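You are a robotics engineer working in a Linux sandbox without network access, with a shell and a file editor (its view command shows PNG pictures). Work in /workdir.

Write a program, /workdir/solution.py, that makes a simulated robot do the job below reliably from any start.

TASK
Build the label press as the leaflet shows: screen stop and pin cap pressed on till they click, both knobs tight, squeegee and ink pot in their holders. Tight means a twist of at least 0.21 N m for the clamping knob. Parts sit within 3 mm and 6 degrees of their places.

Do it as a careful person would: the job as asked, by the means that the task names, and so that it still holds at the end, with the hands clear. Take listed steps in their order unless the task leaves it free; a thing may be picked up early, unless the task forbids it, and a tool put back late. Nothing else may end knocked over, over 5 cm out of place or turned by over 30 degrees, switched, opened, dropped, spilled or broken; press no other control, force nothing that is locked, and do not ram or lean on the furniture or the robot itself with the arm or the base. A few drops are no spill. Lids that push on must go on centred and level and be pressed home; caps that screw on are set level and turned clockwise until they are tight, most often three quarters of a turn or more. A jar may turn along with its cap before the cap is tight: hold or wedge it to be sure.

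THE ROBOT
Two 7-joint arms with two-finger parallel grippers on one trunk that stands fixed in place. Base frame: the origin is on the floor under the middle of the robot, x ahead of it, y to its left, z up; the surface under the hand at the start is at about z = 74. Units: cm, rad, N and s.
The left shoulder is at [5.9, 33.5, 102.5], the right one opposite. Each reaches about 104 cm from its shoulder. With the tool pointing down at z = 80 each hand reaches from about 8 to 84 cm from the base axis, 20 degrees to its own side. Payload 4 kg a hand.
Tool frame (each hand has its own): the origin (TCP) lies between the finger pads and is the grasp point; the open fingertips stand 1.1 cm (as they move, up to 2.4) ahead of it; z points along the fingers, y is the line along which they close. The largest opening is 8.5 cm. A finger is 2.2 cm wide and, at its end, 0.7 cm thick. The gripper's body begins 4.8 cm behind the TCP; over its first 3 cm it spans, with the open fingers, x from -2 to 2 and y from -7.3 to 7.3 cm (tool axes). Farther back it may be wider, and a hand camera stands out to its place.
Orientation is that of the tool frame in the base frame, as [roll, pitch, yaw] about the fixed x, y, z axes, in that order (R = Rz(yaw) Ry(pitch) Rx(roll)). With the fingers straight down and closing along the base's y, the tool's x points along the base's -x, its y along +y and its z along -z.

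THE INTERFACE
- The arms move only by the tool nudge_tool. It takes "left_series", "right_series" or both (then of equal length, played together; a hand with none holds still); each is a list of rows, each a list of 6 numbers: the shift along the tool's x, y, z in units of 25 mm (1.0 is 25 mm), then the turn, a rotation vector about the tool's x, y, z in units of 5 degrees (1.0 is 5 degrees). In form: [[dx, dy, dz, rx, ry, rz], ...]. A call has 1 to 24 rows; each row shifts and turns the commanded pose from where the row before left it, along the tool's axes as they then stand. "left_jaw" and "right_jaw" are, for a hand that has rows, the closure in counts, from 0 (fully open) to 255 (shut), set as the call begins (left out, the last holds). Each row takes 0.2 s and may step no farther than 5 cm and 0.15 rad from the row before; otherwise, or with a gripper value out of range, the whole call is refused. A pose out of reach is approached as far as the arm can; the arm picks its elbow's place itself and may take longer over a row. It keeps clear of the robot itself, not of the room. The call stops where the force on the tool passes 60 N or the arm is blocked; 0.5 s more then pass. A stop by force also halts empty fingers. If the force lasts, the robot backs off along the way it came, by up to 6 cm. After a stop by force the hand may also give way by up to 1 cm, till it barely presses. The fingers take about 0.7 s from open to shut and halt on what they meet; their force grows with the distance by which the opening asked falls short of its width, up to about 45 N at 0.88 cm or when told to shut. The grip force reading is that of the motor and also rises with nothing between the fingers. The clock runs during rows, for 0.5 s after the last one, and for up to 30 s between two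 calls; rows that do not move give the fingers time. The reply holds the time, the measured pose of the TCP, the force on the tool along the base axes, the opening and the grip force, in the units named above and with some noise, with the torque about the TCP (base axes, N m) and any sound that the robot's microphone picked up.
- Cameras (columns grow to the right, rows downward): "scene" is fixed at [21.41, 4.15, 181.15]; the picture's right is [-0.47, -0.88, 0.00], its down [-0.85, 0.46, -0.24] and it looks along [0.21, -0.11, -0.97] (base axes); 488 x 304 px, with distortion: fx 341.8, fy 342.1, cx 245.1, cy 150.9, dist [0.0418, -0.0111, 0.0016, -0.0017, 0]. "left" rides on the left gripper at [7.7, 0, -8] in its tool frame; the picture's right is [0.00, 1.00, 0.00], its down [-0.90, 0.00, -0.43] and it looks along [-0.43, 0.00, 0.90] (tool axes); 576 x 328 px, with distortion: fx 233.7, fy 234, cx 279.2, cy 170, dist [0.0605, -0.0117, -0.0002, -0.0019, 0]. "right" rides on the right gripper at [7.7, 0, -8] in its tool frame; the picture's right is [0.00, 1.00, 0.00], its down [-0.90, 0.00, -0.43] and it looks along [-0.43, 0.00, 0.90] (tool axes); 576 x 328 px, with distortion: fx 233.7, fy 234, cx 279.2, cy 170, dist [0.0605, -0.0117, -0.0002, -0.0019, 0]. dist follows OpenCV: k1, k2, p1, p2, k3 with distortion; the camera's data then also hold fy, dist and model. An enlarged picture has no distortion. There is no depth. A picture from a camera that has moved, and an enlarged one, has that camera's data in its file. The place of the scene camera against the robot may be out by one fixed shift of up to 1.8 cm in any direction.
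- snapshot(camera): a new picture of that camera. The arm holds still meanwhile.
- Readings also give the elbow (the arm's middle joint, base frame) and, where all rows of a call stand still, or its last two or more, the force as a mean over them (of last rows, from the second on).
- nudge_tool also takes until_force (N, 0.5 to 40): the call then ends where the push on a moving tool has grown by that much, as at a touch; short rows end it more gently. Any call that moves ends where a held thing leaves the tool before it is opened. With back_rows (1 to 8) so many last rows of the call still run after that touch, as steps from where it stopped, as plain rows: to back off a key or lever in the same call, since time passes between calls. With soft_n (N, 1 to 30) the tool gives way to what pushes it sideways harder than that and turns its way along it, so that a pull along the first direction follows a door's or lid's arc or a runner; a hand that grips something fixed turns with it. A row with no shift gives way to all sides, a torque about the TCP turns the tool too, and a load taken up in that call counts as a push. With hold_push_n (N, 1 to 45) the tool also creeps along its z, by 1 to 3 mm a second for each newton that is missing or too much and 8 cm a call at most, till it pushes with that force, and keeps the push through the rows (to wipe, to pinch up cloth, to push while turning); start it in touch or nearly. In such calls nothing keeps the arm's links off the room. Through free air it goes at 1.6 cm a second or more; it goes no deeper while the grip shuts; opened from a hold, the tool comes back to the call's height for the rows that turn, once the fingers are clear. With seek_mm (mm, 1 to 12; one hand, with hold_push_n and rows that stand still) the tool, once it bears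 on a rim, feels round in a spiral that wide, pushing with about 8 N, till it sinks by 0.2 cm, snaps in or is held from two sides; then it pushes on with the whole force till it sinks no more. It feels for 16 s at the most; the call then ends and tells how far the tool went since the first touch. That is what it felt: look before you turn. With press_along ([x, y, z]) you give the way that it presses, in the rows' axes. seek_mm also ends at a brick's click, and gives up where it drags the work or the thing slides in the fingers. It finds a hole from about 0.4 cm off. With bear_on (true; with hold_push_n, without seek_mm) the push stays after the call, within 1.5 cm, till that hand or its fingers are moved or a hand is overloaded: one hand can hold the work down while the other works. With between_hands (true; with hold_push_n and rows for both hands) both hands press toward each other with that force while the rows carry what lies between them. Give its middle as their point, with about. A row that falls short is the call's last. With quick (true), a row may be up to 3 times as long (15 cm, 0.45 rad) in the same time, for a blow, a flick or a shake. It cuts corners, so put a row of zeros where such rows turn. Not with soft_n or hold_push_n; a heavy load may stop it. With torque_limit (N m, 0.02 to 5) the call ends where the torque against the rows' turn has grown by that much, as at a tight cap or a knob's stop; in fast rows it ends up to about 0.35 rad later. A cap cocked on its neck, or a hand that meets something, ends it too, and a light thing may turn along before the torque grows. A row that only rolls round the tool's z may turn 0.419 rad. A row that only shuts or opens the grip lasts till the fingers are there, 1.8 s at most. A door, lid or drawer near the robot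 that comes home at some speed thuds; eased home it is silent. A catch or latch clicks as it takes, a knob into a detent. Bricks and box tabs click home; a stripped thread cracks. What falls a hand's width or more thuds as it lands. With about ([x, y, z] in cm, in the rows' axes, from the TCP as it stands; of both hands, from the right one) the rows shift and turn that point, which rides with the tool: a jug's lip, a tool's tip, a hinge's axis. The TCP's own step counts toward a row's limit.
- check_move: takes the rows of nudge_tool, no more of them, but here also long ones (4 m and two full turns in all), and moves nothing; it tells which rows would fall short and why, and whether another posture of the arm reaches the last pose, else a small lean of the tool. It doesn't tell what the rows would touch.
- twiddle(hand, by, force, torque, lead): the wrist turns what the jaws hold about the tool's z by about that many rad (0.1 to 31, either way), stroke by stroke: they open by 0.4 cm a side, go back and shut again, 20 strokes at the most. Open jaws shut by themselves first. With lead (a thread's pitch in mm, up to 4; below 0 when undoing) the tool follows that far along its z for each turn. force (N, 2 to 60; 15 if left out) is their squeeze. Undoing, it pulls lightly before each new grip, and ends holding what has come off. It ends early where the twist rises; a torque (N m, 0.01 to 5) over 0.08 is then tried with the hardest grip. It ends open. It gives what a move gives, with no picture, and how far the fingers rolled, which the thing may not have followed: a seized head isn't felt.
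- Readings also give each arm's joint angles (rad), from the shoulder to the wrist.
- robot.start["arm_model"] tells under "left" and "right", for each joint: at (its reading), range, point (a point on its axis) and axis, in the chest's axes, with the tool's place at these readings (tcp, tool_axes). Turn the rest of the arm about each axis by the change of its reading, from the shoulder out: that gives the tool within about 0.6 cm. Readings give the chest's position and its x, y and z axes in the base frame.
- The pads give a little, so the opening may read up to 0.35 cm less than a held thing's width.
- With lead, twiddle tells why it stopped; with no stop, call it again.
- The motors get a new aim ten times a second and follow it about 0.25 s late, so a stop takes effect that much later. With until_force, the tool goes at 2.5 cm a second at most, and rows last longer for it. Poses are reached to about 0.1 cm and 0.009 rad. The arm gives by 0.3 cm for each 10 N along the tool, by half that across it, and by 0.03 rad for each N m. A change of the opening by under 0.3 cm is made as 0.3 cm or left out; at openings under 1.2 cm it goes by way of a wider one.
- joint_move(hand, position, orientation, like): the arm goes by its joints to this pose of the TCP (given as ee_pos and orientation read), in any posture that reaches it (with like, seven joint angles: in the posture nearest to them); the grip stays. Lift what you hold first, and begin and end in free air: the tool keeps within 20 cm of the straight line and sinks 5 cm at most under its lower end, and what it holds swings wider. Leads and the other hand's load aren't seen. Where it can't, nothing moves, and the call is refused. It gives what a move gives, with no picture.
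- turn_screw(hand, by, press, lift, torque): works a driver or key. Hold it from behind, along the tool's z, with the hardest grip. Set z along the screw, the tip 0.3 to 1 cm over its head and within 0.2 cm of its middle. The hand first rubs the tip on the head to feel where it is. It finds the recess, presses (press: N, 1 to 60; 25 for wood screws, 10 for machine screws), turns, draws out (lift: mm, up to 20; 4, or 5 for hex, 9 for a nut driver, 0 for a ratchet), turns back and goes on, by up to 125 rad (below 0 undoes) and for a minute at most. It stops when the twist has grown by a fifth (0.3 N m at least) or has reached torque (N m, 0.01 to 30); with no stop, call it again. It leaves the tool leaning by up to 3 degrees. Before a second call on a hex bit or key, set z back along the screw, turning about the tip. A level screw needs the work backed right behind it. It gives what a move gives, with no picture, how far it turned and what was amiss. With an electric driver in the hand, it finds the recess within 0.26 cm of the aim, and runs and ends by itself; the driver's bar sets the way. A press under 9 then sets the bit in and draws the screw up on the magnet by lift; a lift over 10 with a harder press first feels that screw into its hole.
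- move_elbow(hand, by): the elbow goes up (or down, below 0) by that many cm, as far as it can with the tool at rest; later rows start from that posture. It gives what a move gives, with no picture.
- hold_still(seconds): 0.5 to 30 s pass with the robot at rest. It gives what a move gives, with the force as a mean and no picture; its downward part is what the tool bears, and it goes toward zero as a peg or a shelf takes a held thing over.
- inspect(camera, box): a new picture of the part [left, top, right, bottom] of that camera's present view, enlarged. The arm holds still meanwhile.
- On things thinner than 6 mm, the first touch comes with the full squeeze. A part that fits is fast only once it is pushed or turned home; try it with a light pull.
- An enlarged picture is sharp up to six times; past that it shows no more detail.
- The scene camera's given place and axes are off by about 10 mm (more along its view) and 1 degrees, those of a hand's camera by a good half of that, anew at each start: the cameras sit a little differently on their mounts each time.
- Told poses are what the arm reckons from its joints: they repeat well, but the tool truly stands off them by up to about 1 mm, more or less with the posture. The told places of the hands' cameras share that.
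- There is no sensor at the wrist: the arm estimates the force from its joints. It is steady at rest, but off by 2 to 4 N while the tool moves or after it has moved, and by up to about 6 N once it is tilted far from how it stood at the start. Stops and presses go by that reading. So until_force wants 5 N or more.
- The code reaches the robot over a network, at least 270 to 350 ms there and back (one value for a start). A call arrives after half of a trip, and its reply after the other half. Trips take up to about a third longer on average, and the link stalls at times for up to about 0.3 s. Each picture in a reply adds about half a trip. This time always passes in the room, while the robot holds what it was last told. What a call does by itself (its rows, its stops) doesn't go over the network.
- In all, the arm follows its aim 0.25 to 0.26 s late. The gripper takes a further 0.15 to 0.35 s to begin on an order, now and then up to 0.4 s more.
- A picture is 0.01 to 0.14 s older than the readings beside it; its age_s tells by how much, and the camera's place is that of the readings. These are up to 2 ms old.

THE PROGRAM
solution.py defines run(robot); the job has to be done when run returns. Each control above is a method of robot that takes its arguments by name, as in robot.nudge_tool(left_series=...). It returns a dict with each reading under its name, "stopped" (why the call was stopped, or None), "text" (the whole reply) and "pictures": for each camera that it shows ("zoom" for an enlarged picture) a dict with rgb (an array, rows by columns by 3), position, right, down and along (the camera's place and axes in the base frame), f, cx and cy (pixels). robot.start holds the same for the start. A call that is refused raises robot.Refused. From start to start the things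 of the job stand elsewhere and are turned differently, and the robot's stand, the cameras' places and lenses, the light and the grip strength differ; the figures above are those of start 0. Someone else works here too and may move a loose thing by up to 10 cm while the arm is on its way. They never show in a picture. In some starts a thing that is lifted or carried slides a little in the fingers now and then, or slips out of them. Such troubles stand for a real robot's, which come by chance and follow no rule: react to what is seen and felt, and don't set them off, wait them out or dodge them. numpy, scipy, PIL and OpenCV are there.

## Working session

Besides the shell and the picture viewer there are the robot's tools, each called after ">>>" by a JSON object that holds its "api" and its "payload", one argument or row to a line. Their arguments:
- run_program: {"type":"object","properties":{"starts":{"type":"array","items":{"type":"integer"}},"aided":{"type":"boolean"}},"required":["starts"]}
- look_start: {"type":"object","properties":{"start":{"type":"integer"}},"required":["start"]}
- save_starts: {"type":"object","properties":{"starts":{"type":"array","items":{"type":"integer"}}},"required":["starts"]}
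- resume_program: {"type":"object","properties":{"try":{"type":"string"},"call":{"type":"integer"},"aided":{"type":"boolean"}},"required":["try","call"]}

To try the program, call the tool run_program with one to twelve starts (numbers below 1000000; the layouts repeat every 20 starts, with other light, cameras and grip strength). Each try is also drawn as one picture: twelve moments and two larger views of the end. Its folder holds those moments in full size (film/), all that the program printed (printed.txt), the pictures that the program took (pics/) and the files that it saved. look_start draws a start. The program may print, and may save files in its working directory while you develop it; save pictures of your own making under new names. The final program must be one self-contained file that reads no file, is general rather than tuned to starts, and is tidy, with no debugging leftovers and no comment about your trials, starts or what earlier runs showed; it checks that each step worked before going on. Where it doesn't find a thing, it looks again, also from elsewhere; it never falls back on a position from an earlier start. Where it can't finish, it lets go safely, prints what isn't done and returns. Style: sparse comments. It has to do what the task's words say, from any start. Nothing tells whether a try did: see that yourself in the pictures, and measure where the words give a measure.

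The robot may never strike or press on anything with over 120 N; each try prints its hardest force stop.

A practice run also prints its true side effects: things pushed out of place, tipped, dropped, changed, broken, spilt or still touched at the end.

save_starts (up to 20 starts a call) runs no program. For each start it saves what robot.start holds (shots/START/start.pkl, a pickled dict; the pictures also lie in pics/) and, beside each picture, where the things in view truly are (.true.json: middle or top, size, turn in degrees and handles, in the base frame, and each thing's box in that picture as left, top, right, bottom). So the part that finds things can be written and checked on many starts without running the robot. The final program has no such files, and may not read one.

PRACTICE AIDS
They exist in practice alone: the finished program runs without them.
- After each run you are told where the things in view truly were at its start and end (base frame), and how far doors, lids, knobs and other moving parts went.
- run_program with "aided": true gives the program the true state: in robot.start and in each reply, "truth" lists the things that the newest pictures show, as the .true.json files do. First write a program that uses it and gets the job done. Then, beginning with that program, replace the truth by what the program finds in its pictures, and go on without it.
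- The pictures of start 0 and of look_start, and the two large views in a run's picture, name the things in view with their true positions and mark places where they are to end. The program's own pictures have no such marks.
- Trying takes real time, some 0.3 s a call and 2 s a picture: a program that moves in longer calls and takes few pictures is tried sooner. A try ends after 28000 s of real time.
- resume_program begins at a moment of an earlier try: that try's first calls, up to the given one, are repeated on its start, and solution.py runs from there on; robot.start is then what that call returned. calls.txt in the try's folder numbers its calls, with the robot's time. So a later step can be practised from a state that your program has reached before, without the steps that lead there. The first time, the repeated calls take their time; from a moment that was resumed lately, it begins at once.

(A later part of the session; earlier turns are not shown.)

```bash
cd /workdir; cat src/c_fit.py src/c_hunt.py
```

```text
# ---------------------------------------------------------------- fitting shapes to pictures

class View:
    """One picture as a pinhole image. fix is the camera's true place against its told one."""

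    def __init__(self, pic, fix=None, tint=None):
        self.K = np.array([[pic["f"], 0, pic["cx"]], [0, pic.get("fy", pic["f"]), pic["cy"]], [0, 0, 1.0]])
        self.rgb = np.ascontiguousarray(pic["rgb"])
        h, w = self.rgb.shape[:2]
        self.valid = np.ones((h, w), bool)
        if pic.get("dist") is not None:
            u, v = cv2.initUndistortRectifyMap(self.K, np.array(pic["dist"], float), None, self.K, (w, h), cv2.CV_32F)
            self.rgb = cv2.remap(self.rgb, u, v, cv2.INTER_CUBIC, borderMode=cv2.BORDER_REPLICATE)
            self.valid = (u > 2) & (u < w - 3) & (v > 2) & (v < h - 3)
        axes = np.c_[pic["right"], pic["down"], pic["along"]]
        self.told = frame(pic["position"], Rotation.from_matrix(axes).as_matrix())
        self.fix = np.eye(4) if fix is None else fix
        self.tint, self.screens = tint, []
        self.develop()

    def develop(self):
        self.f, (self.h, self.w) = self.K[0, 0], self.rgb.shape[:2]
        light = np.log(cv2.GaussianBlur(self.rgb.astype(np.float32), (0, 0), 0.7) + 30)
        grey = light.mean(2, keepdims=True)
        self.image = np.ascontiguousarray(0.58 * grey + 1.5 * (light - grey))

    def coarse(self, point, density):
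        """The same view, shrunk to about so many pixels a cm at this point."""
        view = copy.copy(self)
        s = min(1.0, density * apply(inv(self.T), point)[2] / self.f)
        size = round(self.w * s), round(self.h * s)
        sx, sy = size[0] / self.w, size[1] / self.h
        view.K = np.array([[sx, 0, sx / 2 - 0.5], [0, sy, sy / 2 - 0.5], [0, 0, 1]]) @ self.K
        view.rgb = cv2.resize(self.rgb, size, interpolation=cv2.INTER_AREA)
        view.valid = cv2.resize(np.uint8(self.valid), size, interpolation=cv2.INTER_NEAREST) > 0
        view.develop()
        gx, gy = (cv2.Sobel(view.image, -1, *d, scale=1 / 8) for d in ((1, 0), (0, 1)))
        g = np.array([((gx * math.cos(a) + gy * math.sin(a)) ** 2).sum(2) for a in np.arange(8) * math.pi / 8])
        view.edges = g / (g + 0.035 ** 2) * (g / (g + np.roll(g, 4, 0) + 1e-9)) ** 2
        return view

    def slide(self, shape, T, reach, others=()):
        """For each shift of up to reach pixels, how much of the shape's edges the coarse picture shows; and their sum."""
        k = self.visible(shape, T, others, 260)
        _, uv, normal = self.lines(shape, T, k)
        way = np.round(np.arctan2(normal[:, 1], normal[:, 0]) * 8 / math.pi).astype(int) % 8
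        edges = np.pad(self.edges, ((0, 0), (reach, reach), (reach, reach)), constant_values=0.1)
        windows = np.lib.stride_tricks.sliding_window_view(edges, (2 * reach + 1,) * 2, (1, 2))
        return np.tensordot(shape.weight[k], windows[(way, *self.cells(uv))], 1), shape.weight[k].sum() + 1e-6

    @property
    def T(self):
        return self.told @ self.fix

    @property
    def eye(self):
        return self.T[:3, 3]

    def pixels(self, P):
        C = apply(inv(self.T), P)
        return (C / np.maximum(C[..., 2:], 1e-3)) @ self.K[:2].T

    def cells(self, uv):
        return (np.clip(uv[..., 1] + 0.5, 0, self.h - 1).astype(int), np.clip(uv[..., 0] + 0.5, 0, self.w - 1).astype(int))

    def inside(self, uv):
        return ((uv > 3) & (uv < (self.w - 4, self.h - 4))).all(-1) & self.valid[self.cells(uv)]

    def on_level(self, uv, z):
        uv = np.asarray(uv, float)
        d = np.concatenate([uv, np.ones(uv.shape[:-1] + (1,))], -1) @ np.linalg.inv(self.K).T @ self.T[:3, :3].T
        return self.eye + d * ((z - self.eye[2]) / np.minimum(d[..., 2], -1e-3))[..., None]

    def open_to(self, P, others=()):
        free = self.inside(self.pixels(P))
        for shape, T in [*self.screens, *others]:
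            k = np.flatnonzero(free)
            free[k] = ~shape.hides(apply(inv(T), P[k]), apply(inv(T), self.eye), 0.05)
        return free

    def visible(self, shape, T, others=(), most=700):
        eye = apply(inv(T), self.eye)
        k = shape.facing(eye)
        k = k[self.open_to(apply(T, shape.P[k]), others)]
        k = k[~shape.hides(shape.P[k], eye)]
        return k[np.linspace(0, len(k) - 1, most).astype(int)] if len(k) > most else k

    def lines(self, shape, T, k):
        """Where the edge points k fall in the picture, and the normals of their edges there."""
        P = apply(T, shape.P[k])
        uv = self.pixels(P)
        along = unit(self.pixels(P + 0.01 * shape.tangent[k] @ T[:3, :3].T) - uv)
        return P, uv, np.c_[-along[:, 1], along[:, 0]]

    def steps(self, uv, normal, reach):
        """The strength of the picture's edges along each normal, from -reach to reach pixels."""
        s = np.arange(-reach - 1, reach + 2, dtype=np.float32)
        total = 0
        for side in (-2.0, 0.0, 2.0):
            at = (uv + side * np.c_[normal[:, 1], -normal[:, 0]])[:, None] + s[:, None] * normal[:, None]
            total = total + cv2.remap(self.image, at.astype(np.float32), None, cv2.INTER_LINEAR,
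                                      borderMode=cv2.BORDER_REPLICATE)
        return np.linalg.norm(total[:, 2:] - total[:, :-2], axis=2) / 6

    def match(self, uv, normal, spread):
        """For each point the offset to the likeliest edge near it, and how clear that edge is."""
        reach = int(min(2.5 * spread.max() + 2, 45))
        g = self.steps(uv, normal, reach)
        a, b, c = g[:, :-2], g[:, 1:-1], g[:, 2:]
        s = np.arange(1 - reach, reach)
        clear = np.where((b > a) & (b >= c), b * b / (b * b + EDGE ** 2), 0)
        k = (clear * (b + 0.01) ** 0.3 * np.exp(-0.5 * (s / spread[:, None]) ** 2)).argmax(1)
        i = np.arange(len(k))
        a, b, c = a[i, k], b[i, k], c[i, k]
        return s[k] + 0.5 * (a - c) / np.minimum(a - 2 * b + c, -1e-9) * (clear[i, k] > 0), clear[i, k]

    def pull(self, shape, T, k, spread, aim=None):
        """Residuals in cm, their weights, and how they change as the shape or the camera moves."""
        P, uv, normal = self.lines(shape, T, k)
        C = apply(inv(self.T), P)
        scale = self.f / C[:, 2]
        spread = np.maximum(spread * scale, 0.9)
        offset, clear = self.match(uv, normal, spread) if aim is None else (((aim - uv) * normal).sum(1), 1)
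        g = np.c_[normal, -(normal * C[:, :2]).sum(1) / C[:, 2]]
        world = g @ self.T[:3, :3].T
        near = 1 / (1 + (offset / (0.7 * spread)) ** 2) ** 2
        return (offset / scale, shape.weight[k] * clear * near, np.c_[world, np.cross(P - T[:3, 3], world)],
                -np.c_[g, np.cross(C, g)])


EDGE = 0.014
POINT_ERROR = 0.06
FLAT = np.array([2.0, 2.0, 0.02, 0.002, 0.002, 0.5])
LYING = np.array([2.0, 2.0, 0.05, 0.05, 0.05, 0.5])


class Fit:
    def __init__(self, T, support, count, sigma):
        self.T, self.support, self.count, self.sigma = T, support, count, sigma


def refine(shape, T0, views, prior=FLAT, spreads=(0.3, 0.2, 0.12, 0.07, 0.04, 0.03, 0.03), others=(), start=None,
           axes=np.eye(3)):
    """The pose near T0 at which the shape's edges lie on those of the pictures; prior is along axes."""
    T = T0 if start is None else start
    B = np.kron(np.eye(2), axes)
    stiff = B @ np.diag(1 / np.square(prior)) @ B.T
    seen = None
    for n, spread in enumerate(spreads):
        if n % 3 == 0:
            seen = [v.visible(shape, T, others) for v in views]
        H, b, got, total = stiff.copy(), stiff @ gap(T, T0), 0.0, 1e-6
        for v, k in zip(views, seen):
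            if len(k) > 3:
                r, w, J, _ = v.pull(shape, T, k, spread)
                got, total = got + w.sum(), total + shape.weight[k].sum()
                w = w / max(POINT_ERROR, spread) ** 2
                H, b = H + J.T @ (J * w[:, None]), b + J.T @ (w * r)
        T = nudged(T, np.linalg.solve(H, b))
    return Fit(T, got / total, total, np.sqrt(np.diag(np.linalg.inv(H))))


def snap(shape, T, view, reach=2.5, depths=(0,), turns=(0,), density=5, others=(), level=False):
    """The pose within reach of T, across the view or on its level, at which the edges agree best."""
    mid = apply(T, shape.mid)
    small = view.coarse(mid, density)
    scale = small.f / apply(inv(view.T), mid)[2]
    n, best = math.ceil(reach * scale), (-1, T)
    for depth, turn in itertools.product(depths, turns):
        P = frame(mid + unit(mid - view.eye) * depth, rot(Z * turn)) @ shifted(T, -mid)
        score, total = small.slide(shape, P, n, others)
        v, u = np.unravel_index(score.argmax(), score.shape)
        if score[v, u] / total > best[0]:
            shift = view.T[:3, :2] @ (u - n, v - n) / scale
            best = score[v, u] / total, shifted(P, view.on_level(view.pixels(mid + shift), mid[2]) - mid if level else shift)
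    return best[1]


def calibrate(shape, T, views):
    """Moves the views' common fix and the shape together until all the views agree."""
    fix = views[0].fix
    loose = np.array([1, 1, 1, 0.03, 0.03, 0.03])
    alone = [refine(shape, snap(shape, T, v, 3, np.arange(-2, 2.1, 0.5), np.radians([-1.5, 0, 1.5])), [v], loose,
                    np.geomspace(0.35, 0.05, 15)) for v in views]
    seen = [v.visible(shape, fit.T) for v, fit in zip(views, alone)]
    aims = [v.pixels(apply(fit.T, shape.P[k])) for v, k, fit in zip(views, seen, alone)]
    stiff = np.diag(1 / np.square([9, 9, 0.5, 0.003, 0.003, 9, 0.6, 0.6, 0.6, 0.012, 0.012, 0.012]))
    for spread in (9, 9, *np.geomspace(0.12, 0.04, 9)):
        level = frame([*T[:2, 3], TABLE], rot(Z * heading(T)))
        H, b, got, total = stiff.copy(), stiff @ np.r_[gap(T, level), -gap(np.eye(4), fix)], 0.0, 1e-6
        for v, k, aim, fit in zip(views, seen, aims, alone):
            if len(k) > 3:
                r, w, J, Jc = v.pull(shape, T, k, spread, aim if spread > 1 else None)
                got, total = got + w.sum(), total + shape.weight[k].sum()
                J, w = np.c_[J, Jc], w / POINT_ERROR ** 2 * (fit.support ** 4 if spread > 1 else 1)
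                H, b = H + J.T @ (J * w[:, None]), b + J.T @ (w * r)
        d = np.linalg.solve(H, b)
        T = nudged(T, d[:6])
        fix[:] = fix @ frame(d[6:9], rot(d[9:]))
    return Fit(T, got / total, total, np.sqrt(np.diag(np.linalg.inv(H))))


# ---------------------------------------------------------------- finding things

# Against the table's colour: the ends of a line in (red - blue, green - purple), its width, the range of brightness.
PAINTS = {
    "table": ((-0.03, 0), (0.03, 0), 0.045, -1.0, 0.4),
    "wood": ((0.14, 0), (0.27, 0.01), 0.04, -0.8, 0.3),
    "white": ((-0.24, -0.035), (-0.4, -0.06), 0.045, -0.1, 1.2),
    "metal": ((-0.17, -0.025), (-0.43, -0.07), 0.045, -0.9, 1.5),
    "steel": ((-0.2, -0.03), (0.1, 0.01), 0.045, -1.8, -0.4),
    "black": ((-0.1, -0.02), (-0.42, -0.07), 0.06, -3.0, -0.5),
    "brass": ((0.2, 0.03), (0.7, 0.2), 0.1, -1.5, 0.6),
    "orange": ((0.55, -0.06), (1.6, 0.2), 0.1, -2.0, 0.5),
    "red": ((0.4, -0.3), (1.0, -0.56), 0.11, -2.0, 0.5),
    "pink": ((-0.25, -0.17), (0.0, -0.6), 0.07, -1.0, 0.9),
    "blue": ((-0.85, -0.15), (-1.6, -0.08), 0.11, -2.0, 0.4),
    "green": ((-0.46, 0.42), (-0.58, 0.68), 0.1, -1.5, 0.4),
    "teal": ((-0.51, 0.04), (-0.7, 0.24), 0.055, -2.5, 0.3),
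}


def tones(rgb):
    r, g, b = np.log(cv2.GaussianBlur(rgb.astype(np.float32), (0, 0), 0.6) + 6).transpose(2, 0, 1)
    return (r + g + b) / 3, np.dstack([r - b, g - (r + b) / 2])


def table_tint(views):
    """The table's colour in this camera: the warmest one that fills much of the pictures."""
    tint = np.vstack([tones(cv2.blur(v.rgb, (3, 3)))[1][v.valid] for v in views])
    counts, rb, g = np.histogram2d(*tint.T, [np.arange(-0.2, 1.1, 0.02), np.arange(-0.2, 0.35, 0.02)])
    counts = cv2.GaussianBlur(counts, (0, 0), 1.2)
    i, j = np.nonzero((counts == cv2.dilate(counts, np.ones((5, 5)))) & (counts > 0.15 * counts.max()))
    return np.array([rb[i[-1]], g[j[-1]]]) + 0.01


class Canvas:
    """A coarse picture, and how well each pixel suits each paint. Pixels of known things count for nothing."""

    def __init__(self, view, point, density, known=(), top=None):
        self.full, self.view, tint = view, view.coarse(point, density), view.tint
        light, colour = tones(self.view.rgb)
        plain = np.linalg.norm(colour - tint, axis=2) < 0.09
        if plain.mean() > 0.06:
            tint, level = np.median(colour[plain], 0), np.median(light[plain])
        else:
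            level = np.median(light) + 0.4
        light, colour = light - level, colour - tint
        self.suits = {}
        for paint, (a, b, width, dark, bright) in PAINTS.items():
            way = np.subtract(b, a)
            off = colour - a - np.clip((colour - a) @ way / (way @ way), 0, 1)[..., None] * way
            miss = (off * off).sum(2) / width ** 2 + (light - np.clip(light, dark, bright)) ** 2 / 0.15 ** 2
            self.suits[paint] = np.exp(-0.5 * miss).astype(np.float32)
        self.suits["steel"] = np.maximum(0.7 * self.suits["steel"], self.suits["metal"])
        self.ground = np.maximum(self.suits["table"], self.suits["teal"])
        self.free = self.view.valid.copy()
        if top is not None:
            P = self.view.on_level(np.dstack(np.mgrid[:self.view.h, :self.view.w][::-1]), TABLE)
            self.free &= (P[..., :2] @ top[:, :2].T + top[:, 2]).max(2) < -0.5
        for shape, T in [*view.screens, *known]:
            self.cover(shape, T)

    def draw(self, shape, T, corner=(0, 0), size=None):
        """A mask for each paint of the shape."""
        labels = np.zeros(size or self.free.shape, np.uint8)
        paints = [None, *{paint: 0 for _, _, paint in shape.solids}]
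        eye = apply(inv(T), self.view.eye)
        for _, P, paint in sorted(shape.solids, key=lambda solid: -norm(solid[1].mean(0) - eye)):
            uv = np.clip(self.view.pixels(apply(T, P)) - corner, -4000, 4000)
            cv2.fillConvexPoly(labels, cv2.convexHull(np.int32(uv * 8)), paints.index(paint, 1), shift=3)
        return {paint: labels == k for k, paint in enumerate(paints) if k}

    def outline(self, shape, T):
        return np.any(list(self.draw(shape, T).values()), 0)

    def cover(self, shape, T, margin=1):
        if apply(inv(self.view.T) @ T, shape.corners)[:, 2].max() > 1:
            self.free &= cv2.dilate(np.uint8(self.outline(shape, T)), np.ones((2 * margin + 1,) * 2)) == 0

    def gain(self, paint):
        ground = self.suits["table"] if paint == "teal" else self.ground
        return np.float32((self.suits[paint] - (1 - self.suits[paint]) * (0.3 + 0.7 * ground)) * self.free)

    def scale(self, point):
        return self.view.f / apply(inv(self.view.T), point)[2]

    def judge(self, shape, T):
        """How well the colours agree where the shape shows, that area in square cm, and its share of the whole."""
        masks = self.draw(shape, T)
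        shown = sum((m & self.free).sum() for m in masks.values()) + 1e-6
        whole = sum(m.sum() for m in masks.values()) / max(self.view.inside(self.view.pixels(apply(T, shape.P))).mean(), 0.01)
        gain = sum(self.gain(paint)[m].sum() for paint, m in masks.items() if paint)
        return gain / shown, shown / self.scale(apply(T, shape.mid)) ** 2, shown / (whole + 1e-6)

    def guesses(self, kind, rest, level, uv, reach):
        """The poses of this rest, with their middles within reach pixels of uv, that suit the colours best."""
        shape, view = kind.shape, self.view
        height = level + apply(rest, shape.mid)[2]
        spot = view.on_level(uv, height)
        half = int(shape.radius * self.scale(spot) * 1.3) + 2
        corner = np.int32(uv) - half
        pad = half + reach
        gains = {paint: np.pad(self.gain(paint), pad)[corner[1] + half:, corner[0] + half:][:2 * pad + 1, :2 * pad + 1]
                 for paint in kind.paints}
        period, found = kind.period(rest), []
        for yaw in np.linspace(0, period, math.ceil(period / np.clip(1.0 / shape.radius, 0.07, 0.3)), endpoint=False):
            T = frame([*spot[:2], level], rot(Z * yaw)) @ rest
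            masks = self.draw(shape, T, corner, (2 * half + 1,) * 2)
            score = sum(cv2.matchTemplate(gains[paint], np.float32(masks[paint]), cv2.TM_CCORR) for paint in kind.paints)
            v, u = np.unravel_index(score.argmax(), score.shape)
            there = view.on_level(np.add(uv, (u - reach, v - reach)), height)
            found.append((score[v, u] / self.scale(spot) ** 2, shifted(T, there - spot)))
        scores = [score for score, _ in found]
        peaks = [f for k, f in enumerate(found) if scores[k] >= max(scores[k - 1], scores[(k + 1) % len(found)])]
        return sorted(peaks, key=lambda f: -f[0])[:4]

    def identify(self, kinds, blob, levels, upset=(), others=()):
        """The thing that explains most of this blob, or None."""
        v, u = np.nonzero(blob & self.free)
        if len(u) < 12:
            return None
        uv, reach = ((u.min() + u.max()) // 2, (v.min() + v.max()) // 2), int(max(np.ptp(u), np.ptp(v)) // 2 + 6)
        scale = self.scale(self.view.on_level(uv, levels[0]))
        near = (cv2.dilate(np.uint8(blob), np.ones((11, 11))) > 0) & self.free
        area = {paint: suits[near].sum() / scale ** 2 for paint, suits in self.suits.items()}
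        guesses = [(score, T, kind, rest)
                   for kind in kinds if all(area[p] > 0.3 for p in kind.paints - {"brass", "black", "wood", "pink", "white"})
                   for rest in (kind.all_rests if kind in upset else kind.rests) for level in levels
                   for score, T in self.guesses(kind, rest, level, uv, reach)]
        guesses.sort(key=lambda g: -g[0])
        best, merit = None, 0.0
        for score, T, kind, rest in guesses[:16]:
            if score < max(0.5 * guesses[0][0], 0.6):
                break
            step, prior = np.clip(0.35 / kind.shape.radius, 0.025, 0.12), FLAT if np.allclose(rest, kind.rests[0]) else LYING
            for start in (T, snap(kind.shape, T, self.full, 0.6, turns=(-step, 0, step), density=8, others=others, level=True)):
                fit = refine(kind.shape, start, [self.full], prior, others=others)
                colour, shown, share = self.judge(kind.shape, fit.T)
                worth = shown * colour + 3 * math.sqrt(shown) * (fit.support - 0.3)
                if colour > 0.3 and fit.support > 0.15 and share > 0.6 and worth > merit:
                    best, merit = Thing(kind, fit.T), worth
                    best.quality = colour + fit.support
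        return best

    def blobs(self, level, least=1.2):
        """Patches that nothing known accounts for."""
        strange = cv2.morphologyEx(np.uint8((self.ground < 0.15) & self.free), cv2.MORPH_OPEN, np.ones((3, 3)))
        count, labels, stats, middles = cv2.connectedComponentsWithStats(cv2.morphologyEx(strange, cv2.MORPH_CLOSE, np.ones((3, 3))))
        return [labels == k for k in np.argsort(-stats[:, cv2.CC_STAT_AREA])
                if k and stats[k, cv2.CC_STAT_AREA] > least * self.scale(self.view.on_level(middles[k], level)) ** 2]

    def footprint(self, blob, level):
        """Points round the blob at this level."""
        return self.view.on_level(cv2.convexHull(cv2.findNonZero(np.uint8(blob)))[:, 0], level)


def find_base(view):
    below = view.on_level((view.w / 2, view.h / 2), TABLE)
    canvas = Canvas(view, below, 3)
    teal = cv2.morphologyEx(np.uint8((canvas.suits["teal"] > 0.3) & canvas.free), cv2.MORPH_OPEN, np.ones((5, 5)))
    count, _, stats, middles = cv2.connectedComponentsWithStats(teal)
    if count < 2:
        return None
    uv = np.int32(middles[1 + stats[1:, cv2.CC_STAT_AREA].argmax()])
    fits = []
    for score, T in canvas.guesses(BASE, BASE.rests[0], TABLE, uv, 24):
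        if score > 200:
            T = snap(BASE.shape, T, view, 2, np.arange(-1.5, 2, 0.75), np.radians([-3, -1.5, 0, 1.5, 3]))
            fits.append(refine(BASE.shape, T, [view], np.array([1, 1, 1, 0.02, 0.02, 0.05]), np.geomspace(0.4, 0.1, 9)))
    return max(fits, key=lambda fit: fit.support, default=None)


GRID = np.dstack(np.mgrid[0:131, -110:91, 74:75][..., 0]).astype(float)


def survey_map(views):
    """For each cell of GRID: 1 where bare table was seen, -1 where only other things, else 0."""
    cells = np.zeros(GRID.shape[:2], np.float32)
    for view in views:
        canvas = Canvas(view, view.on_level((view.w / 2, view.h / 2), TABLE), 9)
        bare = cv2.morphologyEx(np.uint8(canvas.suits["table"] > 0.4), cv2.MORPH_OPEN, np.ones((5, 5)))
        _, labels, stats, _ = cv2.connectedComponentsWithStats(bare)
        bare = (bare > 0) & (stats[labels, cv2.CC_STAT_AREA] > 0.15 * stats[1:, cv2.CC_STAT_AREA].max(initial=0))
        uv = canvas.view.pixels(GRID)
        at = canvas.view.cells(uv)
        seen = canvas.view.inside(uv) & canvas.free[at]
        cells[seen & (cells == 0)] = -1
        cells[seen & bare[at]] = 1
    return cells


def find_leaflet(cells, views):
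    """The leaflet stands where a long strip without table has table before it and at both ends."""
    best, T = 0.45, None
    for yaw in np.radians(np.arange(-140, -39, 2)):
        x, y = np.moveaxis(np.dstack(np.mgrid[-27:28, -27:28]) @ rot(Z * yaw)[:2, :2], 2, 0)
        board = (abs(x) < 20) & (y > 0.3) & (y < 7)
        front, ends = (abs(x) < 21) & (y < -0.3) & (y > -4), (abs(x) > 22) & (abs(x) < 25.5) & (y > -1) & (y < 5)
        mask = front / front.sum() + ends / ends.sum() - 2 * board / board.sum()
        score = cv2.filter2D(cells, -1, np.float32(mask / 4), borderType=cv2.BORDER_CONSTANT)
        if score.max() > best:
            best, T = score.max(), frame(GRID[np.unravel_index(score.argmax(), score.shape)], rot(Z * yaw))
    return None if T is None else refine(LEAFLET.shape, T, views, np.array([1, 1, 0.02, 0.002, 0.002, 0.03]), (1, 0.8, 0.6, 0.4, 0.3)).T


def mouth_seen(T, view):
    """Whether the end of the cap that faces the camera is the one with the hole; None if neither end shows."""
    eye = apply(inv(T), view.eye)
    x = 0.04 if eye[0] < 1.1 else 2.16
    spots = [apply(T, np.c_[np.full(12, x), circle(r, 12)]) for r in (0.2, 0.7)]
    if abs(unit(eye - (x, 0, 0))[0]) < 0.22 or view.open_to(np.vstack(spots)).mean() < 0.8:
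        return None
    red = cv2.GaussianBlur(view.rgb[..., 0].astype(np.float32), (0, 0), 1) + 6
    middle, face = (np.median(red[view.cells(view.pixels(P))]) for P in spots)
    note("mouth", x, round(middle / face, 2), round(unit(eye - (x, 0, 0))[0], 2))  #dev
    return middle < 0.8 * face


def mouth_first(T, view):
    """The cap's pose, turned end for end if the picture says so."""
    seen = mouth_seen(T, view)
    if seen is None or seen == (apply(inv(T), view.eye)[0] < 1.1):
        return T
    return T @ frame([2.2, 0, 0], rot(Z * math.pi))
```

```bash
cd /workdir; cat src/d_hand.py src/e_plan.py
```

```text
# ---------------------------------------------------------------- the arms

OPEN = 8.5


class Trouble(Exception):
    """A step went wrong in a way that a fresh look and a new try may mend."""


class Dropped(Trouble):
    pass


class Lost(Trouble):
    pass


def fingertip(width):
    """How far the fingertips stand ahead of the TCP at this opening."""
    return math.sqrt(5.7 ** 2 - (width / 2 - 0.55) ** 2) - 3.25


def finger_outlines(width):
    y, z = width / 2, fingertip(width)
    pad = np.array([[y, z - 4], [y + 1.3, z - 4], [y + 1.3, z - 0.9], [y + 0.7, z], [y, z]])
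    links = np.array([[0.6, -9], [7, -9], [max(7, y + 3.1), -6.5], [y + 3.1, z - 4.1], [y + 1.3, z - 3.6], [y, z - 3.8], [0.6, -7]])
    return (pad, 1.1), (links, 1.85)


@functools.lru_cache(None)
def finger_shape(width):
    s = Shape()
    for (outline, half), side in itertools.product(finger_outlines(width), (1, -1)):
        s.prism(outline * (side, 1), -half, half, ALONG_X, top=0, foot=0, side=0)
    return s.done()


def box_points(low, high, pitch):
    grid = np.meshgrid(*[np.linspace(a, b, math.ceil((b - a) / pitch) + 1) for a, b in zip(low, high)])
    P = np.stack(grid, -1).reshape(-1, 3)
    return P[(np.isclose(P, low) | np.isclose(P, high)).any(1)]


@functools.lru_cache(None)
def hand_points(width):
    """Points on the skin of the fingers, and of the rest of the hand up to the wrist."""
    groups = []
    for (outline, half), pitch in zip(finger_outlines(width), (0.55, 1.2)):
        ring = np.vstack([np.linspace(a, b, math.ceil(norm(b - a) / pitch), endpoint=False)
                          for a, b in zip(outline, np.roll(outline, -1, 0))])
        groups.append(np.array([(x, side * y, z) for x in np.linspace(-half, half, 4) for y, z in ring for side in (1, -1)]))
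    body = [groups[1], box_points((-1.8, -2.4, -6), (1.8, 2.4, -4.8), 1.2), box_points((-5.8, -2.5, -11.6), (-3, 2.5, -8), 1.8),
            box_points((6.4, -2.3, -11.5), (10, 2.3, -7.8), 1.8), box_points((4, -4.6, -17), (7.8, 4.6, -14), 3)]
    body += [np.c_[circle(3.9 if z > -13 else 4.9, 12), np.full(12, z)] for z in np.arange(-10, -37, -3.0)]
    return groups[0], np.vstack(body)


class Arm:
    """The arm's reach, from the joint model taken as a shoulder, an elbow and a wrist."""

    SWIVELS = np.radians([0, -15, 15, -30, 30])

    def __init__(self, model, chest):
        self.limits = np.array(model["range"])
        points, axes, T = [], [], np.eye(4)
        for point, axis, at in zip(np.array(model["point"]), unit(model["axis"]), model["at"]):
            points.append(apply(T, point))
            axes.append(T[:3, :3] @ axis)
            T = T @ frame(point) @ spin(-at * axis) @ frame(-point)
        self.signs = np.sign(np.array(axes)[::2, 2])
        self.home = T[:3, :3] @ np.array(model["tool_axes"]).T
        self.shoulder = np.array(model["point"][1]) + chest
        self.upper, self.fore = points[3][2] - points[1][2], points[5][2] - points[3][2]
        self.tool = apply(T, model["tcp"])[2] - points[5][2]

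    def postures(self, poses):
        """Joint angles for each pose and each swivel of the elbow, and the shoulder's distance from the wrist."""
        d = poses[:, :3, 3] - poses[:, :3, 2] * self.tool - self.shoulder
        span = np.linalg.norm(d, axis=1)
        D = np.clip(span, 12, self.upper + self.fore - 0.01)[:, None, None]
        d = unit(d)[:, None]
        up = unit(Z - d * d[..., 2:])
        out = np.cos(self.SWIVELS)[:, None] * up + np.sin(self.SWIVELS)[:, None] * np.cross(d, up)
        a = (self.upper ** 2 - self.fore ** 2 + D * D) / (2 * D)
        elbow = a * d + np.sqrt(self.upper ** 2 - a * a) * out
        z1, z2 = unit(elbow), unit(D * d - elbow)
        y = unit(np.cross(z1, z2))
        upper = np.stack([np.cross(y, z1), y, z1], -1)
        wrist = np.stack([np.cross(y, z2), y, z2], -2) @ (poses[:, None, :3, :3] @ self.home.T)

        def ball(M):
            return np.arctan2(M[..., 1, 2], M[..., 0, 2]), np.arccos(np.clip(M[..., 2, 2], -1, 1)), np.arctan2(M[..., 2, 1], -M[..., 2, 0])

        q = np.stack([*ball(upper), np.arccos(np.clip((z1 * z2).sum(-1), -1, 1)), *ball(wrist)], -1)
        q[..., ::2] *= self.signs
        return q, span

    def ease(self, poses):
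        """A cost for each pose that grows near the joints' ends and is infinite out of reach, and its posture."""
        q, span = self.postures(np.array(poses).reshape(-1, 4, 4))
        room = np.minimum(q - self.limits[:, 0], self.limits[:, 1] - q)
        cost = (np.clip(0.35 - room, 0, None) ** 2).sum(-1) * 12 + np.abs(self.SWIVELS) * 0.5
        cost += np.clip(0.3 - q[..., 5], 0, None) * 2 + np.clip(np.abs(q[..., 4]) - 1.6, 0, None)
        cost[room.min(-1) < 0.07] = np.inf
        k = cost.argmin(1)
        i = np.arange(len(k))
        far = span - (self.upper + self.fore - 5)
        return cost[i, k] + np.where(far > 4, np.inf, np.clip(far, 0, None) * 0.15), q[i, k]


def swing(A, B, lap=0, step=4.8, turn=0.145):
    """Poses from A to B in steps that a row may take; lap 1 rolls the long way round."""
    axis = np.cross(A[:3, 2], B[:3, 2])
    tilt = unit(axis) * math.atan2(norm(axis), A[:3, 2] @ B[:3, 2])
    roll = rotvec((rot(tilt) @ A[:3, :3]).T @ B[:3, :3])[2]
    roll -= lap * math.copysign(2 * math.pi, roll)
    shift = B[:3, 3] - A[:3, 3]
    n = max(1, math.ceil(max(norm(shift) / step, math.hypot(norm(tilt), roll) / turn)))
    return [frame(A[:3, 3] + s * shift, rot(s * tilt) @ A[:3, :3] @ rot(s * roll * Z)) for s in np.arange(1, n + 1) / n]


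def rows_through(poses):
    steps = [inv(A) @ B for A, B in zip(poses, poses[1:])]
    return [[float(x) for x in np.r_[S[:3, 3] / 2.5, rotvec(S[:3, :3]) / rad(5)].round(5)] for S in steps]


class Hand:
    def __init__(self, job, name):
        self.job, self.robot, self.name = job, job.robot, name
        start = self.robot.start
        self.arm = Arm(start["arm_model"][name], np.array(start["chest position"]))
        self.side = 1 if name == "left" else -1
        self.fix, self.bias, self.mounts = np.eye(4), np.zeros(3), []
        self.held, self.grip, self.width, self.tint = None, None, 0.0, None
        self.parked = False
        self.lens = start["pictures"][name]
        self.first = self.take_in(self.lens)

    def reading(self, what):
        return np.array(self.job.state[f"{self.name}_{what}"], float)

    @property
    def opening(self):
        return float(self.reading("opening"))

    @property
    def told(self):
        return frame(self.reading("ee_pos"), Rotation.from_euler("xyz", self.reading("orientation")).as_matrix())

    @property
    def T(self):
        """The tool's pose, in the terms of the camera's last picture."""
        return shifted(self.told, self.bias)

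    @property
    def camera(self):
        return self.T @ self.mount @ self.fix

    def take_in(self, pic):
        view = View(pic, self.fix, self.tint)
        if len(self.mounts) < 12:
            self.mounts.append(inv(self.told) @ view.told)
            mounts = np.array(self.mounts)
            self.mount = frame(mounts[:, :3, 3].mean(0), Rotation.from_matrix(mounts[:, :3, :3]).mean().as_matrix())
        view.tool = view.told @ inv(self.mount)
        view.screens = [(finger_shape(round(self.opening, 1)), view.tool)]
        self.bias = view.tool[:3, 3] - self.told[:3, 3]
        return view

    def picture(self, points=None, margin=1.0):
        """The whole view, or an enlargement round these points."""
        lens = self.lens
        h, w = lens["rgb"].shape[:2]
        if points is not None:
            C = apply(inv(self.camera), np.reshape(points, (-1, 3)))
            C = C[C[:, 2] > 2]
        if points is None or not len(C):
            return self.take_in(self.job.call("snapshot", camera=self.name)["pictures"][self.name])
        xy = C[:, :2] / C[:, 2:]
        r2 = np.minimum((xy * xy).sum(1, keepdims=True), 2.5)
        k1, k2 = lens.get("dist", (0, 0))[:2]
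        uv = xy * (1 + k1 * r2 + k2 * r2 * r2) * lens["f"] + (lens["cx"], lens["cy"])
        pad = margin * lens["f"] / C[:, 2].mean()
        low, high = np.clip(uv.min(0) - pad, 0, (w, h)), np.clip(uv.max(0) + pad, 0, (w, h))
        size = np.array([w, h]) * np.clip(((high - low) / (w, h)).max(), 1 / 6, 1)
        low = np.clip((low + high - size) / 2, 0, (w, h) - size)
        box = [int(v) for v in (*low, *(low + size))]
        return self.take_in(self.job.call("inspect", camera=self.name, box=box)["pictures"]["zoom"])

    def play(self, rows, jaw=None, **options):
        if jaw is not None:
            options[f"{self.name}_jaw"] = int(np.clip(round(255 * (1 - jaw / OPEN)), 0, 255))
        for k in range(0, len(rows), 24):
            reply = self.job.call("nudge_tool", **{f"{self.name}_series": rows[k:k + 24]}, **options)
            if reply["stopped"]:
                break
        return reply

    def line(self, T, step=4.8, jaw=None, rest=0, **options):
        return self.play(rows_through([self.T, *swing(self.T, T, step=step)]) + [[0.0] * 6] * rest, jaw, **options)

    def set_jaw(self, width):
        return self.play([[0.0] * 6], width)

    def settle(self, T, within=0.035):
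        """Goes to T, then takes up the joints' play."""
        self.line(T, step=2.0)
        for _ in range(3):
            d = gap(self.T, T)
            if norm(d[:3]) < within and norm(d[3:]) < 0.005:
                break
            self.line(nudged(self.T, d * 0.6))

    def at(self, T, within=0.6):
        d = gap(self.T, T)
        return norm(d[:3]) < within and norm(d[3:]) < within * 0.05

    def can_follow(self, poses):
        keep = np.unique(np.linspace(0, len(poses) - 1, min(24, len(poses))).round().astype(int))
        rows = rows_through([self.T] + [poses[k] for k in keep])
        return "fall short" not in self.robot.check_move(**{f"{self.name}_series": rows})["text"]

    def can_reach(self, T):
        """Whether the robot has any posture for this pose."""
        text = self.robot.check_move(**{f"{self.name}_series": rows_through([self.T, *swing(self.T, T, step=25, turn=0.5)])})["text"]
        return "fall short" not in text or "another posture" in text

    def roll_room(self, poses):
        """How near the last joint would come to its end along the poses."""
        q = self.arm.postures(np.array([self.T, *poses]))[0][:, 0]
        wrist = np.unwrap(q[:, 6] + np.cos(np.minimum(q[:, 5], math.pi / 2)) * np.unwrap(q[:, 4]))
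        now = self.reading("joint angles")
        end = now[6] + math.cos(min(abs(now[5]), math.pi / 2)) * now[4] + wrist[-1] - wrist[0]
        return self.arm.limits[6, 1] - abs(end)

    def skin(self, T, width):
        P = np.vstack(hand_points(round(width, 1)))[::2]
        if self.held:
            P = np.r_[P, apply(self.grip, self.held.shape.corners)]
        return apply(T, P)

    def routes(self, T, width):
        """Ways to T over everything on the table, lowest first."""
        A, job = self.T, self.job
        lift = [TABLE + 9.0 - self.skin(P, width)[:, 2].min() + P[2, 3] for P in (A, *swing(A, T, step=20, turn=0.4))]
        middle = (A[:3, 3] + T[:3, 3]) / 2 - self.arm.shoulder
        detours = [None] + [self.arm.shoulder[:2] + unit(middle[:2]) * r for r in (45, 35)]
        for extra, via, lap in itertools.product((0, 3, 7, 14), detours, (0, 1)):
            z = max(lift) + extra
            B, C = (shifted(P, Z * max(0, z - P[2, 3])) for P in (A, T))
            cruise = swing(B, C, lap, step=4.8 if via is None else 3.0, turn=0.145)
            if via is not None:
                bend = np.r_[via - (B[:2, 3] + C[:2, 3]) / 2, 0]
                cruise = swing(B, C, lap, step=4.8 * norm(C[:3, 3] - B[:3, 3]) / (norm(C[:3, 3] - B[:3, 3]) + 3.2 * norm(bend)) + 1e-3)
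                cruise = [shifted(P, bend * math.sin(math.pi * (k + 1) / len(cruise))) for k, P in enumerate(cruise)]
            if len(cruise) > 70 or self.roll_room(cruise) < -0.35:
                continue
            if all(job.clearance(self.skin(P, width), 1.2, [self.held]) >= 1.2 for P in cruise[:-1]):
                yield (swing(A, B) if B[2, 3] > A[2, 3] + 0.3 else []) + cruise + (swing(C, T) if C[2, 3] > T[2, 3] else [])

    def travel(self, T, jaw=None, then=(), alone=True):
        """Carries the tool to T, in a posture from which the poses in then can be reached."""
        width = max(self.opening, jaw or 0)
        onward = [P for A, B in zip([T, *then], then) for P in swing(A, B)]
        if alone:
            self.job.make_way(self)
        self.parked = False
        for route in itertools.islice(self.routes(T, width), 5):
            if self.can_follow(route + onward):
                self.check(self.play(rows_through([self.T, *route]), jaw))
                break
        else:
            self.reposture(T, jaw)
        if not self.at(T):
            self.check(self.line(T))
        if not self.at(T) or (onward and not self.can_follow(onward)):
            raise Trouble(f"the {self.name} arm can't get there")

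    def reposture(self, T, jaw):
        high = TABLE + 28
        aloft = [shifted(T, Z * max(0, high - T[2, 3]) * k + np.r_[self.arm.shoulder[:2] - T[:2, 3], 0] * pull)
                 for k, pull in ((1, 0), (1, 0.12), (0.6, 0), (1, 0.25), (1, -0.3))]
        costs, postures = self.arm.ease(aloft)
        self.check(self.line(shifted(self.T, Z * max(0, high - self.T[2, 3])), jaw=jaw))
        for P, cost, q in zip(aloft, costs, postures):
            if cost < np.inf and self.job.clearance(self.skin(P, OPEN), 4, [self.held]) >= 4:
                try:
                    self.check(self.job.call("joint_move", hand=self.name, position=P[:3, 3].tolist(), like=q.tolist(),
                                             orientation=Rotation.from_matrix(P[:3, :3]).as_euler("xyz").tolist()))
                except self.robot.Refused:
                    continue
                return
        raise Trouble(f"the {self.name} arm finds no way")

    def check(self, reply):
        if self.held and self.opening < self.width - 0.45:
            raise Dropped(f"the {self.held.name} slipped out of the fingers")
        if reply["stopped"]:
            raise Trouble(f"the {self.name} arm was stopped: {reply['stopped']}")
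        return reply

    def looking(self, point, distance, azimuth, tilt, roll=0.0):
        """The tool's pose for a view of the point, tilted from straight down toward the azimuth."""
        R = rot(Z * azimuth) @ rot(-Y * tilt) @ np.c_[-Y, -X, -Z] @ rot(Z * roll)
        return frame(point - R[:, 2] * distance, R) @ inv(self.mount)


# ---------------------------------------------------------------- choosing a hand and a grasp

HOVER = 7.0


@functools.lru_cache(None)
def grasps_of(kind):
    """Poses of the tool in the part's frame, with their widths and costs."""
    found = []
    for middle, axis, width, most, least in kind.pinches:
        skin = np.vstack(hand_points(round(width + 0.5, 1)))
        for angle, side, bite in itertools.product(range(0, 360, 15), (1, -1), np.arange(most, least - 0.01, -0.25)):
            z, y = rot(axis * rad(angle)) @ np.roll(axis, 1), side * axis
            G = frame(middle + z * (bite - fingertip(width)), np.c_[np.cross(y, z), y, z])
            if kind.shape.distance(apply(G, skin), 0.05) >= 0.05:
                found.append((G, width, 0.7 * (most - bite) + 0.3 * abs(math.sin(2 * rad(angle)))))
    return tuple(np.array(column) for column in zip(*found))


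@functools.lru_cache(None)
def hand_corners(width):
    return tuple(P[ConvexHull(P).vertices] for P in hand_points(width))


class Plan:
    """The hand takes the thing with the tool at grasp in its frame, and brings it to the target."""

    def __init__(self, hand, key, grasp, width, target, final):
        self.hand, self.key, self.grasp, self.width, self.target, self.final = hand, key, grasp, width, target, final


class Planner:
    def __init__(self, job, thing):
        self.job, self.thing, self.kind = job, thing, thing.kind
        self.G, self.widths, self.costs = grasps_of(thing.kind)

    def candidates(self, T):
        """The pairs of a like turn and a grasp that come from above and keep off the table, and the tool's poses."""
        tools = T @ self.kind.alike[:, None] @ self.G
        fine = (abs(tools[..., 2, 1]) < 0.3) & (tools[..., 2, 2] < -0.3)
        for width in set(self.widths):
            i, j = np.nonzero(fine & (self.widths == width))
            for P, margin in zip(hand_corners(round(width, 1)), (0.1, 0.5)):
                fine[i, j] &= (tools[i, j, 2, :3] @ P.T).min(1, initial=99) + tools[i, j, 2, 3] > self.job.level + margin
        i, j = np.nonzero(fine)
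        return i, j, tools[i, j]

    def strain(self, hand, tools):
        tilt = np.arccos(np.clip(-tools[:, 2, 2], -1, 1))
        return hand.arm.ease(tools)[0] + 0.6 * tilt ** 2 + 4 * abs(tools[:, 2, 1])

    def room(self, tool, width, least):
        fingers, body = hand_points(round(min(width, OPEN), 1))
        return min(self.job.clearance(apply(tool, fingers), least + 0.1, [self.thing]),
                   self.job.clearance(apply(tool, body), least + 0.45, [self.thing]) - 0.35) >= least

    def options(self, hand, way, spare, least):
        """For each grasp its cost along the way, and the like turn of the part that makes it so."""
        i, j, tools = self.candidates(way[-1])
        moves = [T @ inv(way[-1]) for T in way]
        strain = np.max([self.strain(hand, move @ tools) for move in moves], 0)
        cost, turn = np.full(len(self.G), np.inf), np.zeros(len(self.G), int)
        for k in strain.argsort()[:np.isfinite(strain).sum()]:
            if cost[j[k]] == np.inf and all(self.room(move @ tools[k], self.widths[j[k]] + extra, least)
                                            for move, extra in [(moves[-1], 0), *((move, spare) for move in moves[::-1])]):
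                cost[j[k]], turn[j[k]] = strain[k], i[k]
        return cost, turn

    def on_table(self, hand, T):
        return self.options(hand, [shifted(T, Z * h) for h in (HOVER, HOVER / 2, 0)], 0.9, 0.1)

    def rough(self, hand, T):
        """The costs of on_table, were nothing in the way."""
        _, j, tools = self.candidates(T)
        cost = np.full(len(self.G), np.inf)
        np.minimum.at(cost, j, self.strain(hand, tools))
        return cost

    def halts(self):
        """Poses on the table in which the thing might be set down and gripped anew."""
        kind, now = self.kind, self.thing.T[2, :3]
        usual = (kind.alike[:, :3, :3] @ kind.rests[0][2, :3] @ now).max() > 0.95
        for spot in self.job.free_spots(self.thing):
            for rest in kind.all_rests[:1 if usual else None]:
                for yaw in np.arange(0, kind.period(rest) - 0.01, rad(20)):
                    yield frame([*spot, self.job.level], rot(Z * yaw)) @ rest

    def plan(self, way):
        """The next move toward the end of the way: straight there, or to a halt on the table."""
        hands, bans = self.job.hands, self.job.bans
        own = np.array([[cost + bans.get((self.kind, hand, j), 0) for j, cost in enumerate(self.costs)] for hand in hands])
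        pick, pick_turn = map(np.array, zip(*[self.on_table(hand, self.thing.T) for hand in hands]))
        place, place_turn = map(np.array, zip(*[self.options(hand, way, 0.7, 0.02) for hand in hands]))
        pick, target, final = pick + own, way[-1], True
        note("plan", self.kind.name, np.isfinite(pick).sum(1), np.isfinite(place).sum(1), (pick + place).min(1).round(2))  #dev
        if (pick + place).min() > 5:
            halt = self.relay(pick, place, own)
            if halt and halt[0] + 2.5 < (pick + place).min():
                (_, target, place, place_turn), final = halt, False
        h, j = np.unravel_index((pick + place).argmin(), pick.shape)
        if pick[h, j] + place[h, j] == np.inf:
            raise Trouble(f"no grasp suits the {self.kind.name}")
        self.thing.T = self.thing.T @ self.kind.alike[pick_turn[h, j]]
        return Plan(hands[h], (self.kind, hands[h], j), self.G[j], self.widths[j], target @ self.kind.alike[place_turn[h, j]], final)

    def relay(self, pick, place, own):
        halts, hands = list(self.halts()), self.job.hands
        if not halts:
            return None
        M, checked = np.array([[self.rough(hand, T) for hand in hands] for T in halts]), {}
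        for _ in range(25):
            onward = place
            for _ in range(3):
                rest = (M + own + onward).min((1, 2))
                onward = np.minimum(place, (M + rest[:, None, None] + 2.5).min(0))
            total = (pick + M).min((1, 2)) + rest
            k = total.argmin()
            if total[k] == np.inf:
                break
            if k in checked:
                note("relay", total[k].round(2), halts[k][:3, 3].round(1), halts[k][2, :3].round(2))  #dev
                return total[k], halts[k], M[k], checked[k]
            M[k], checked[k] = map(np.array, zip(*[self.on_table(hand, halts[k]) for hand in hands]))
        return None
```

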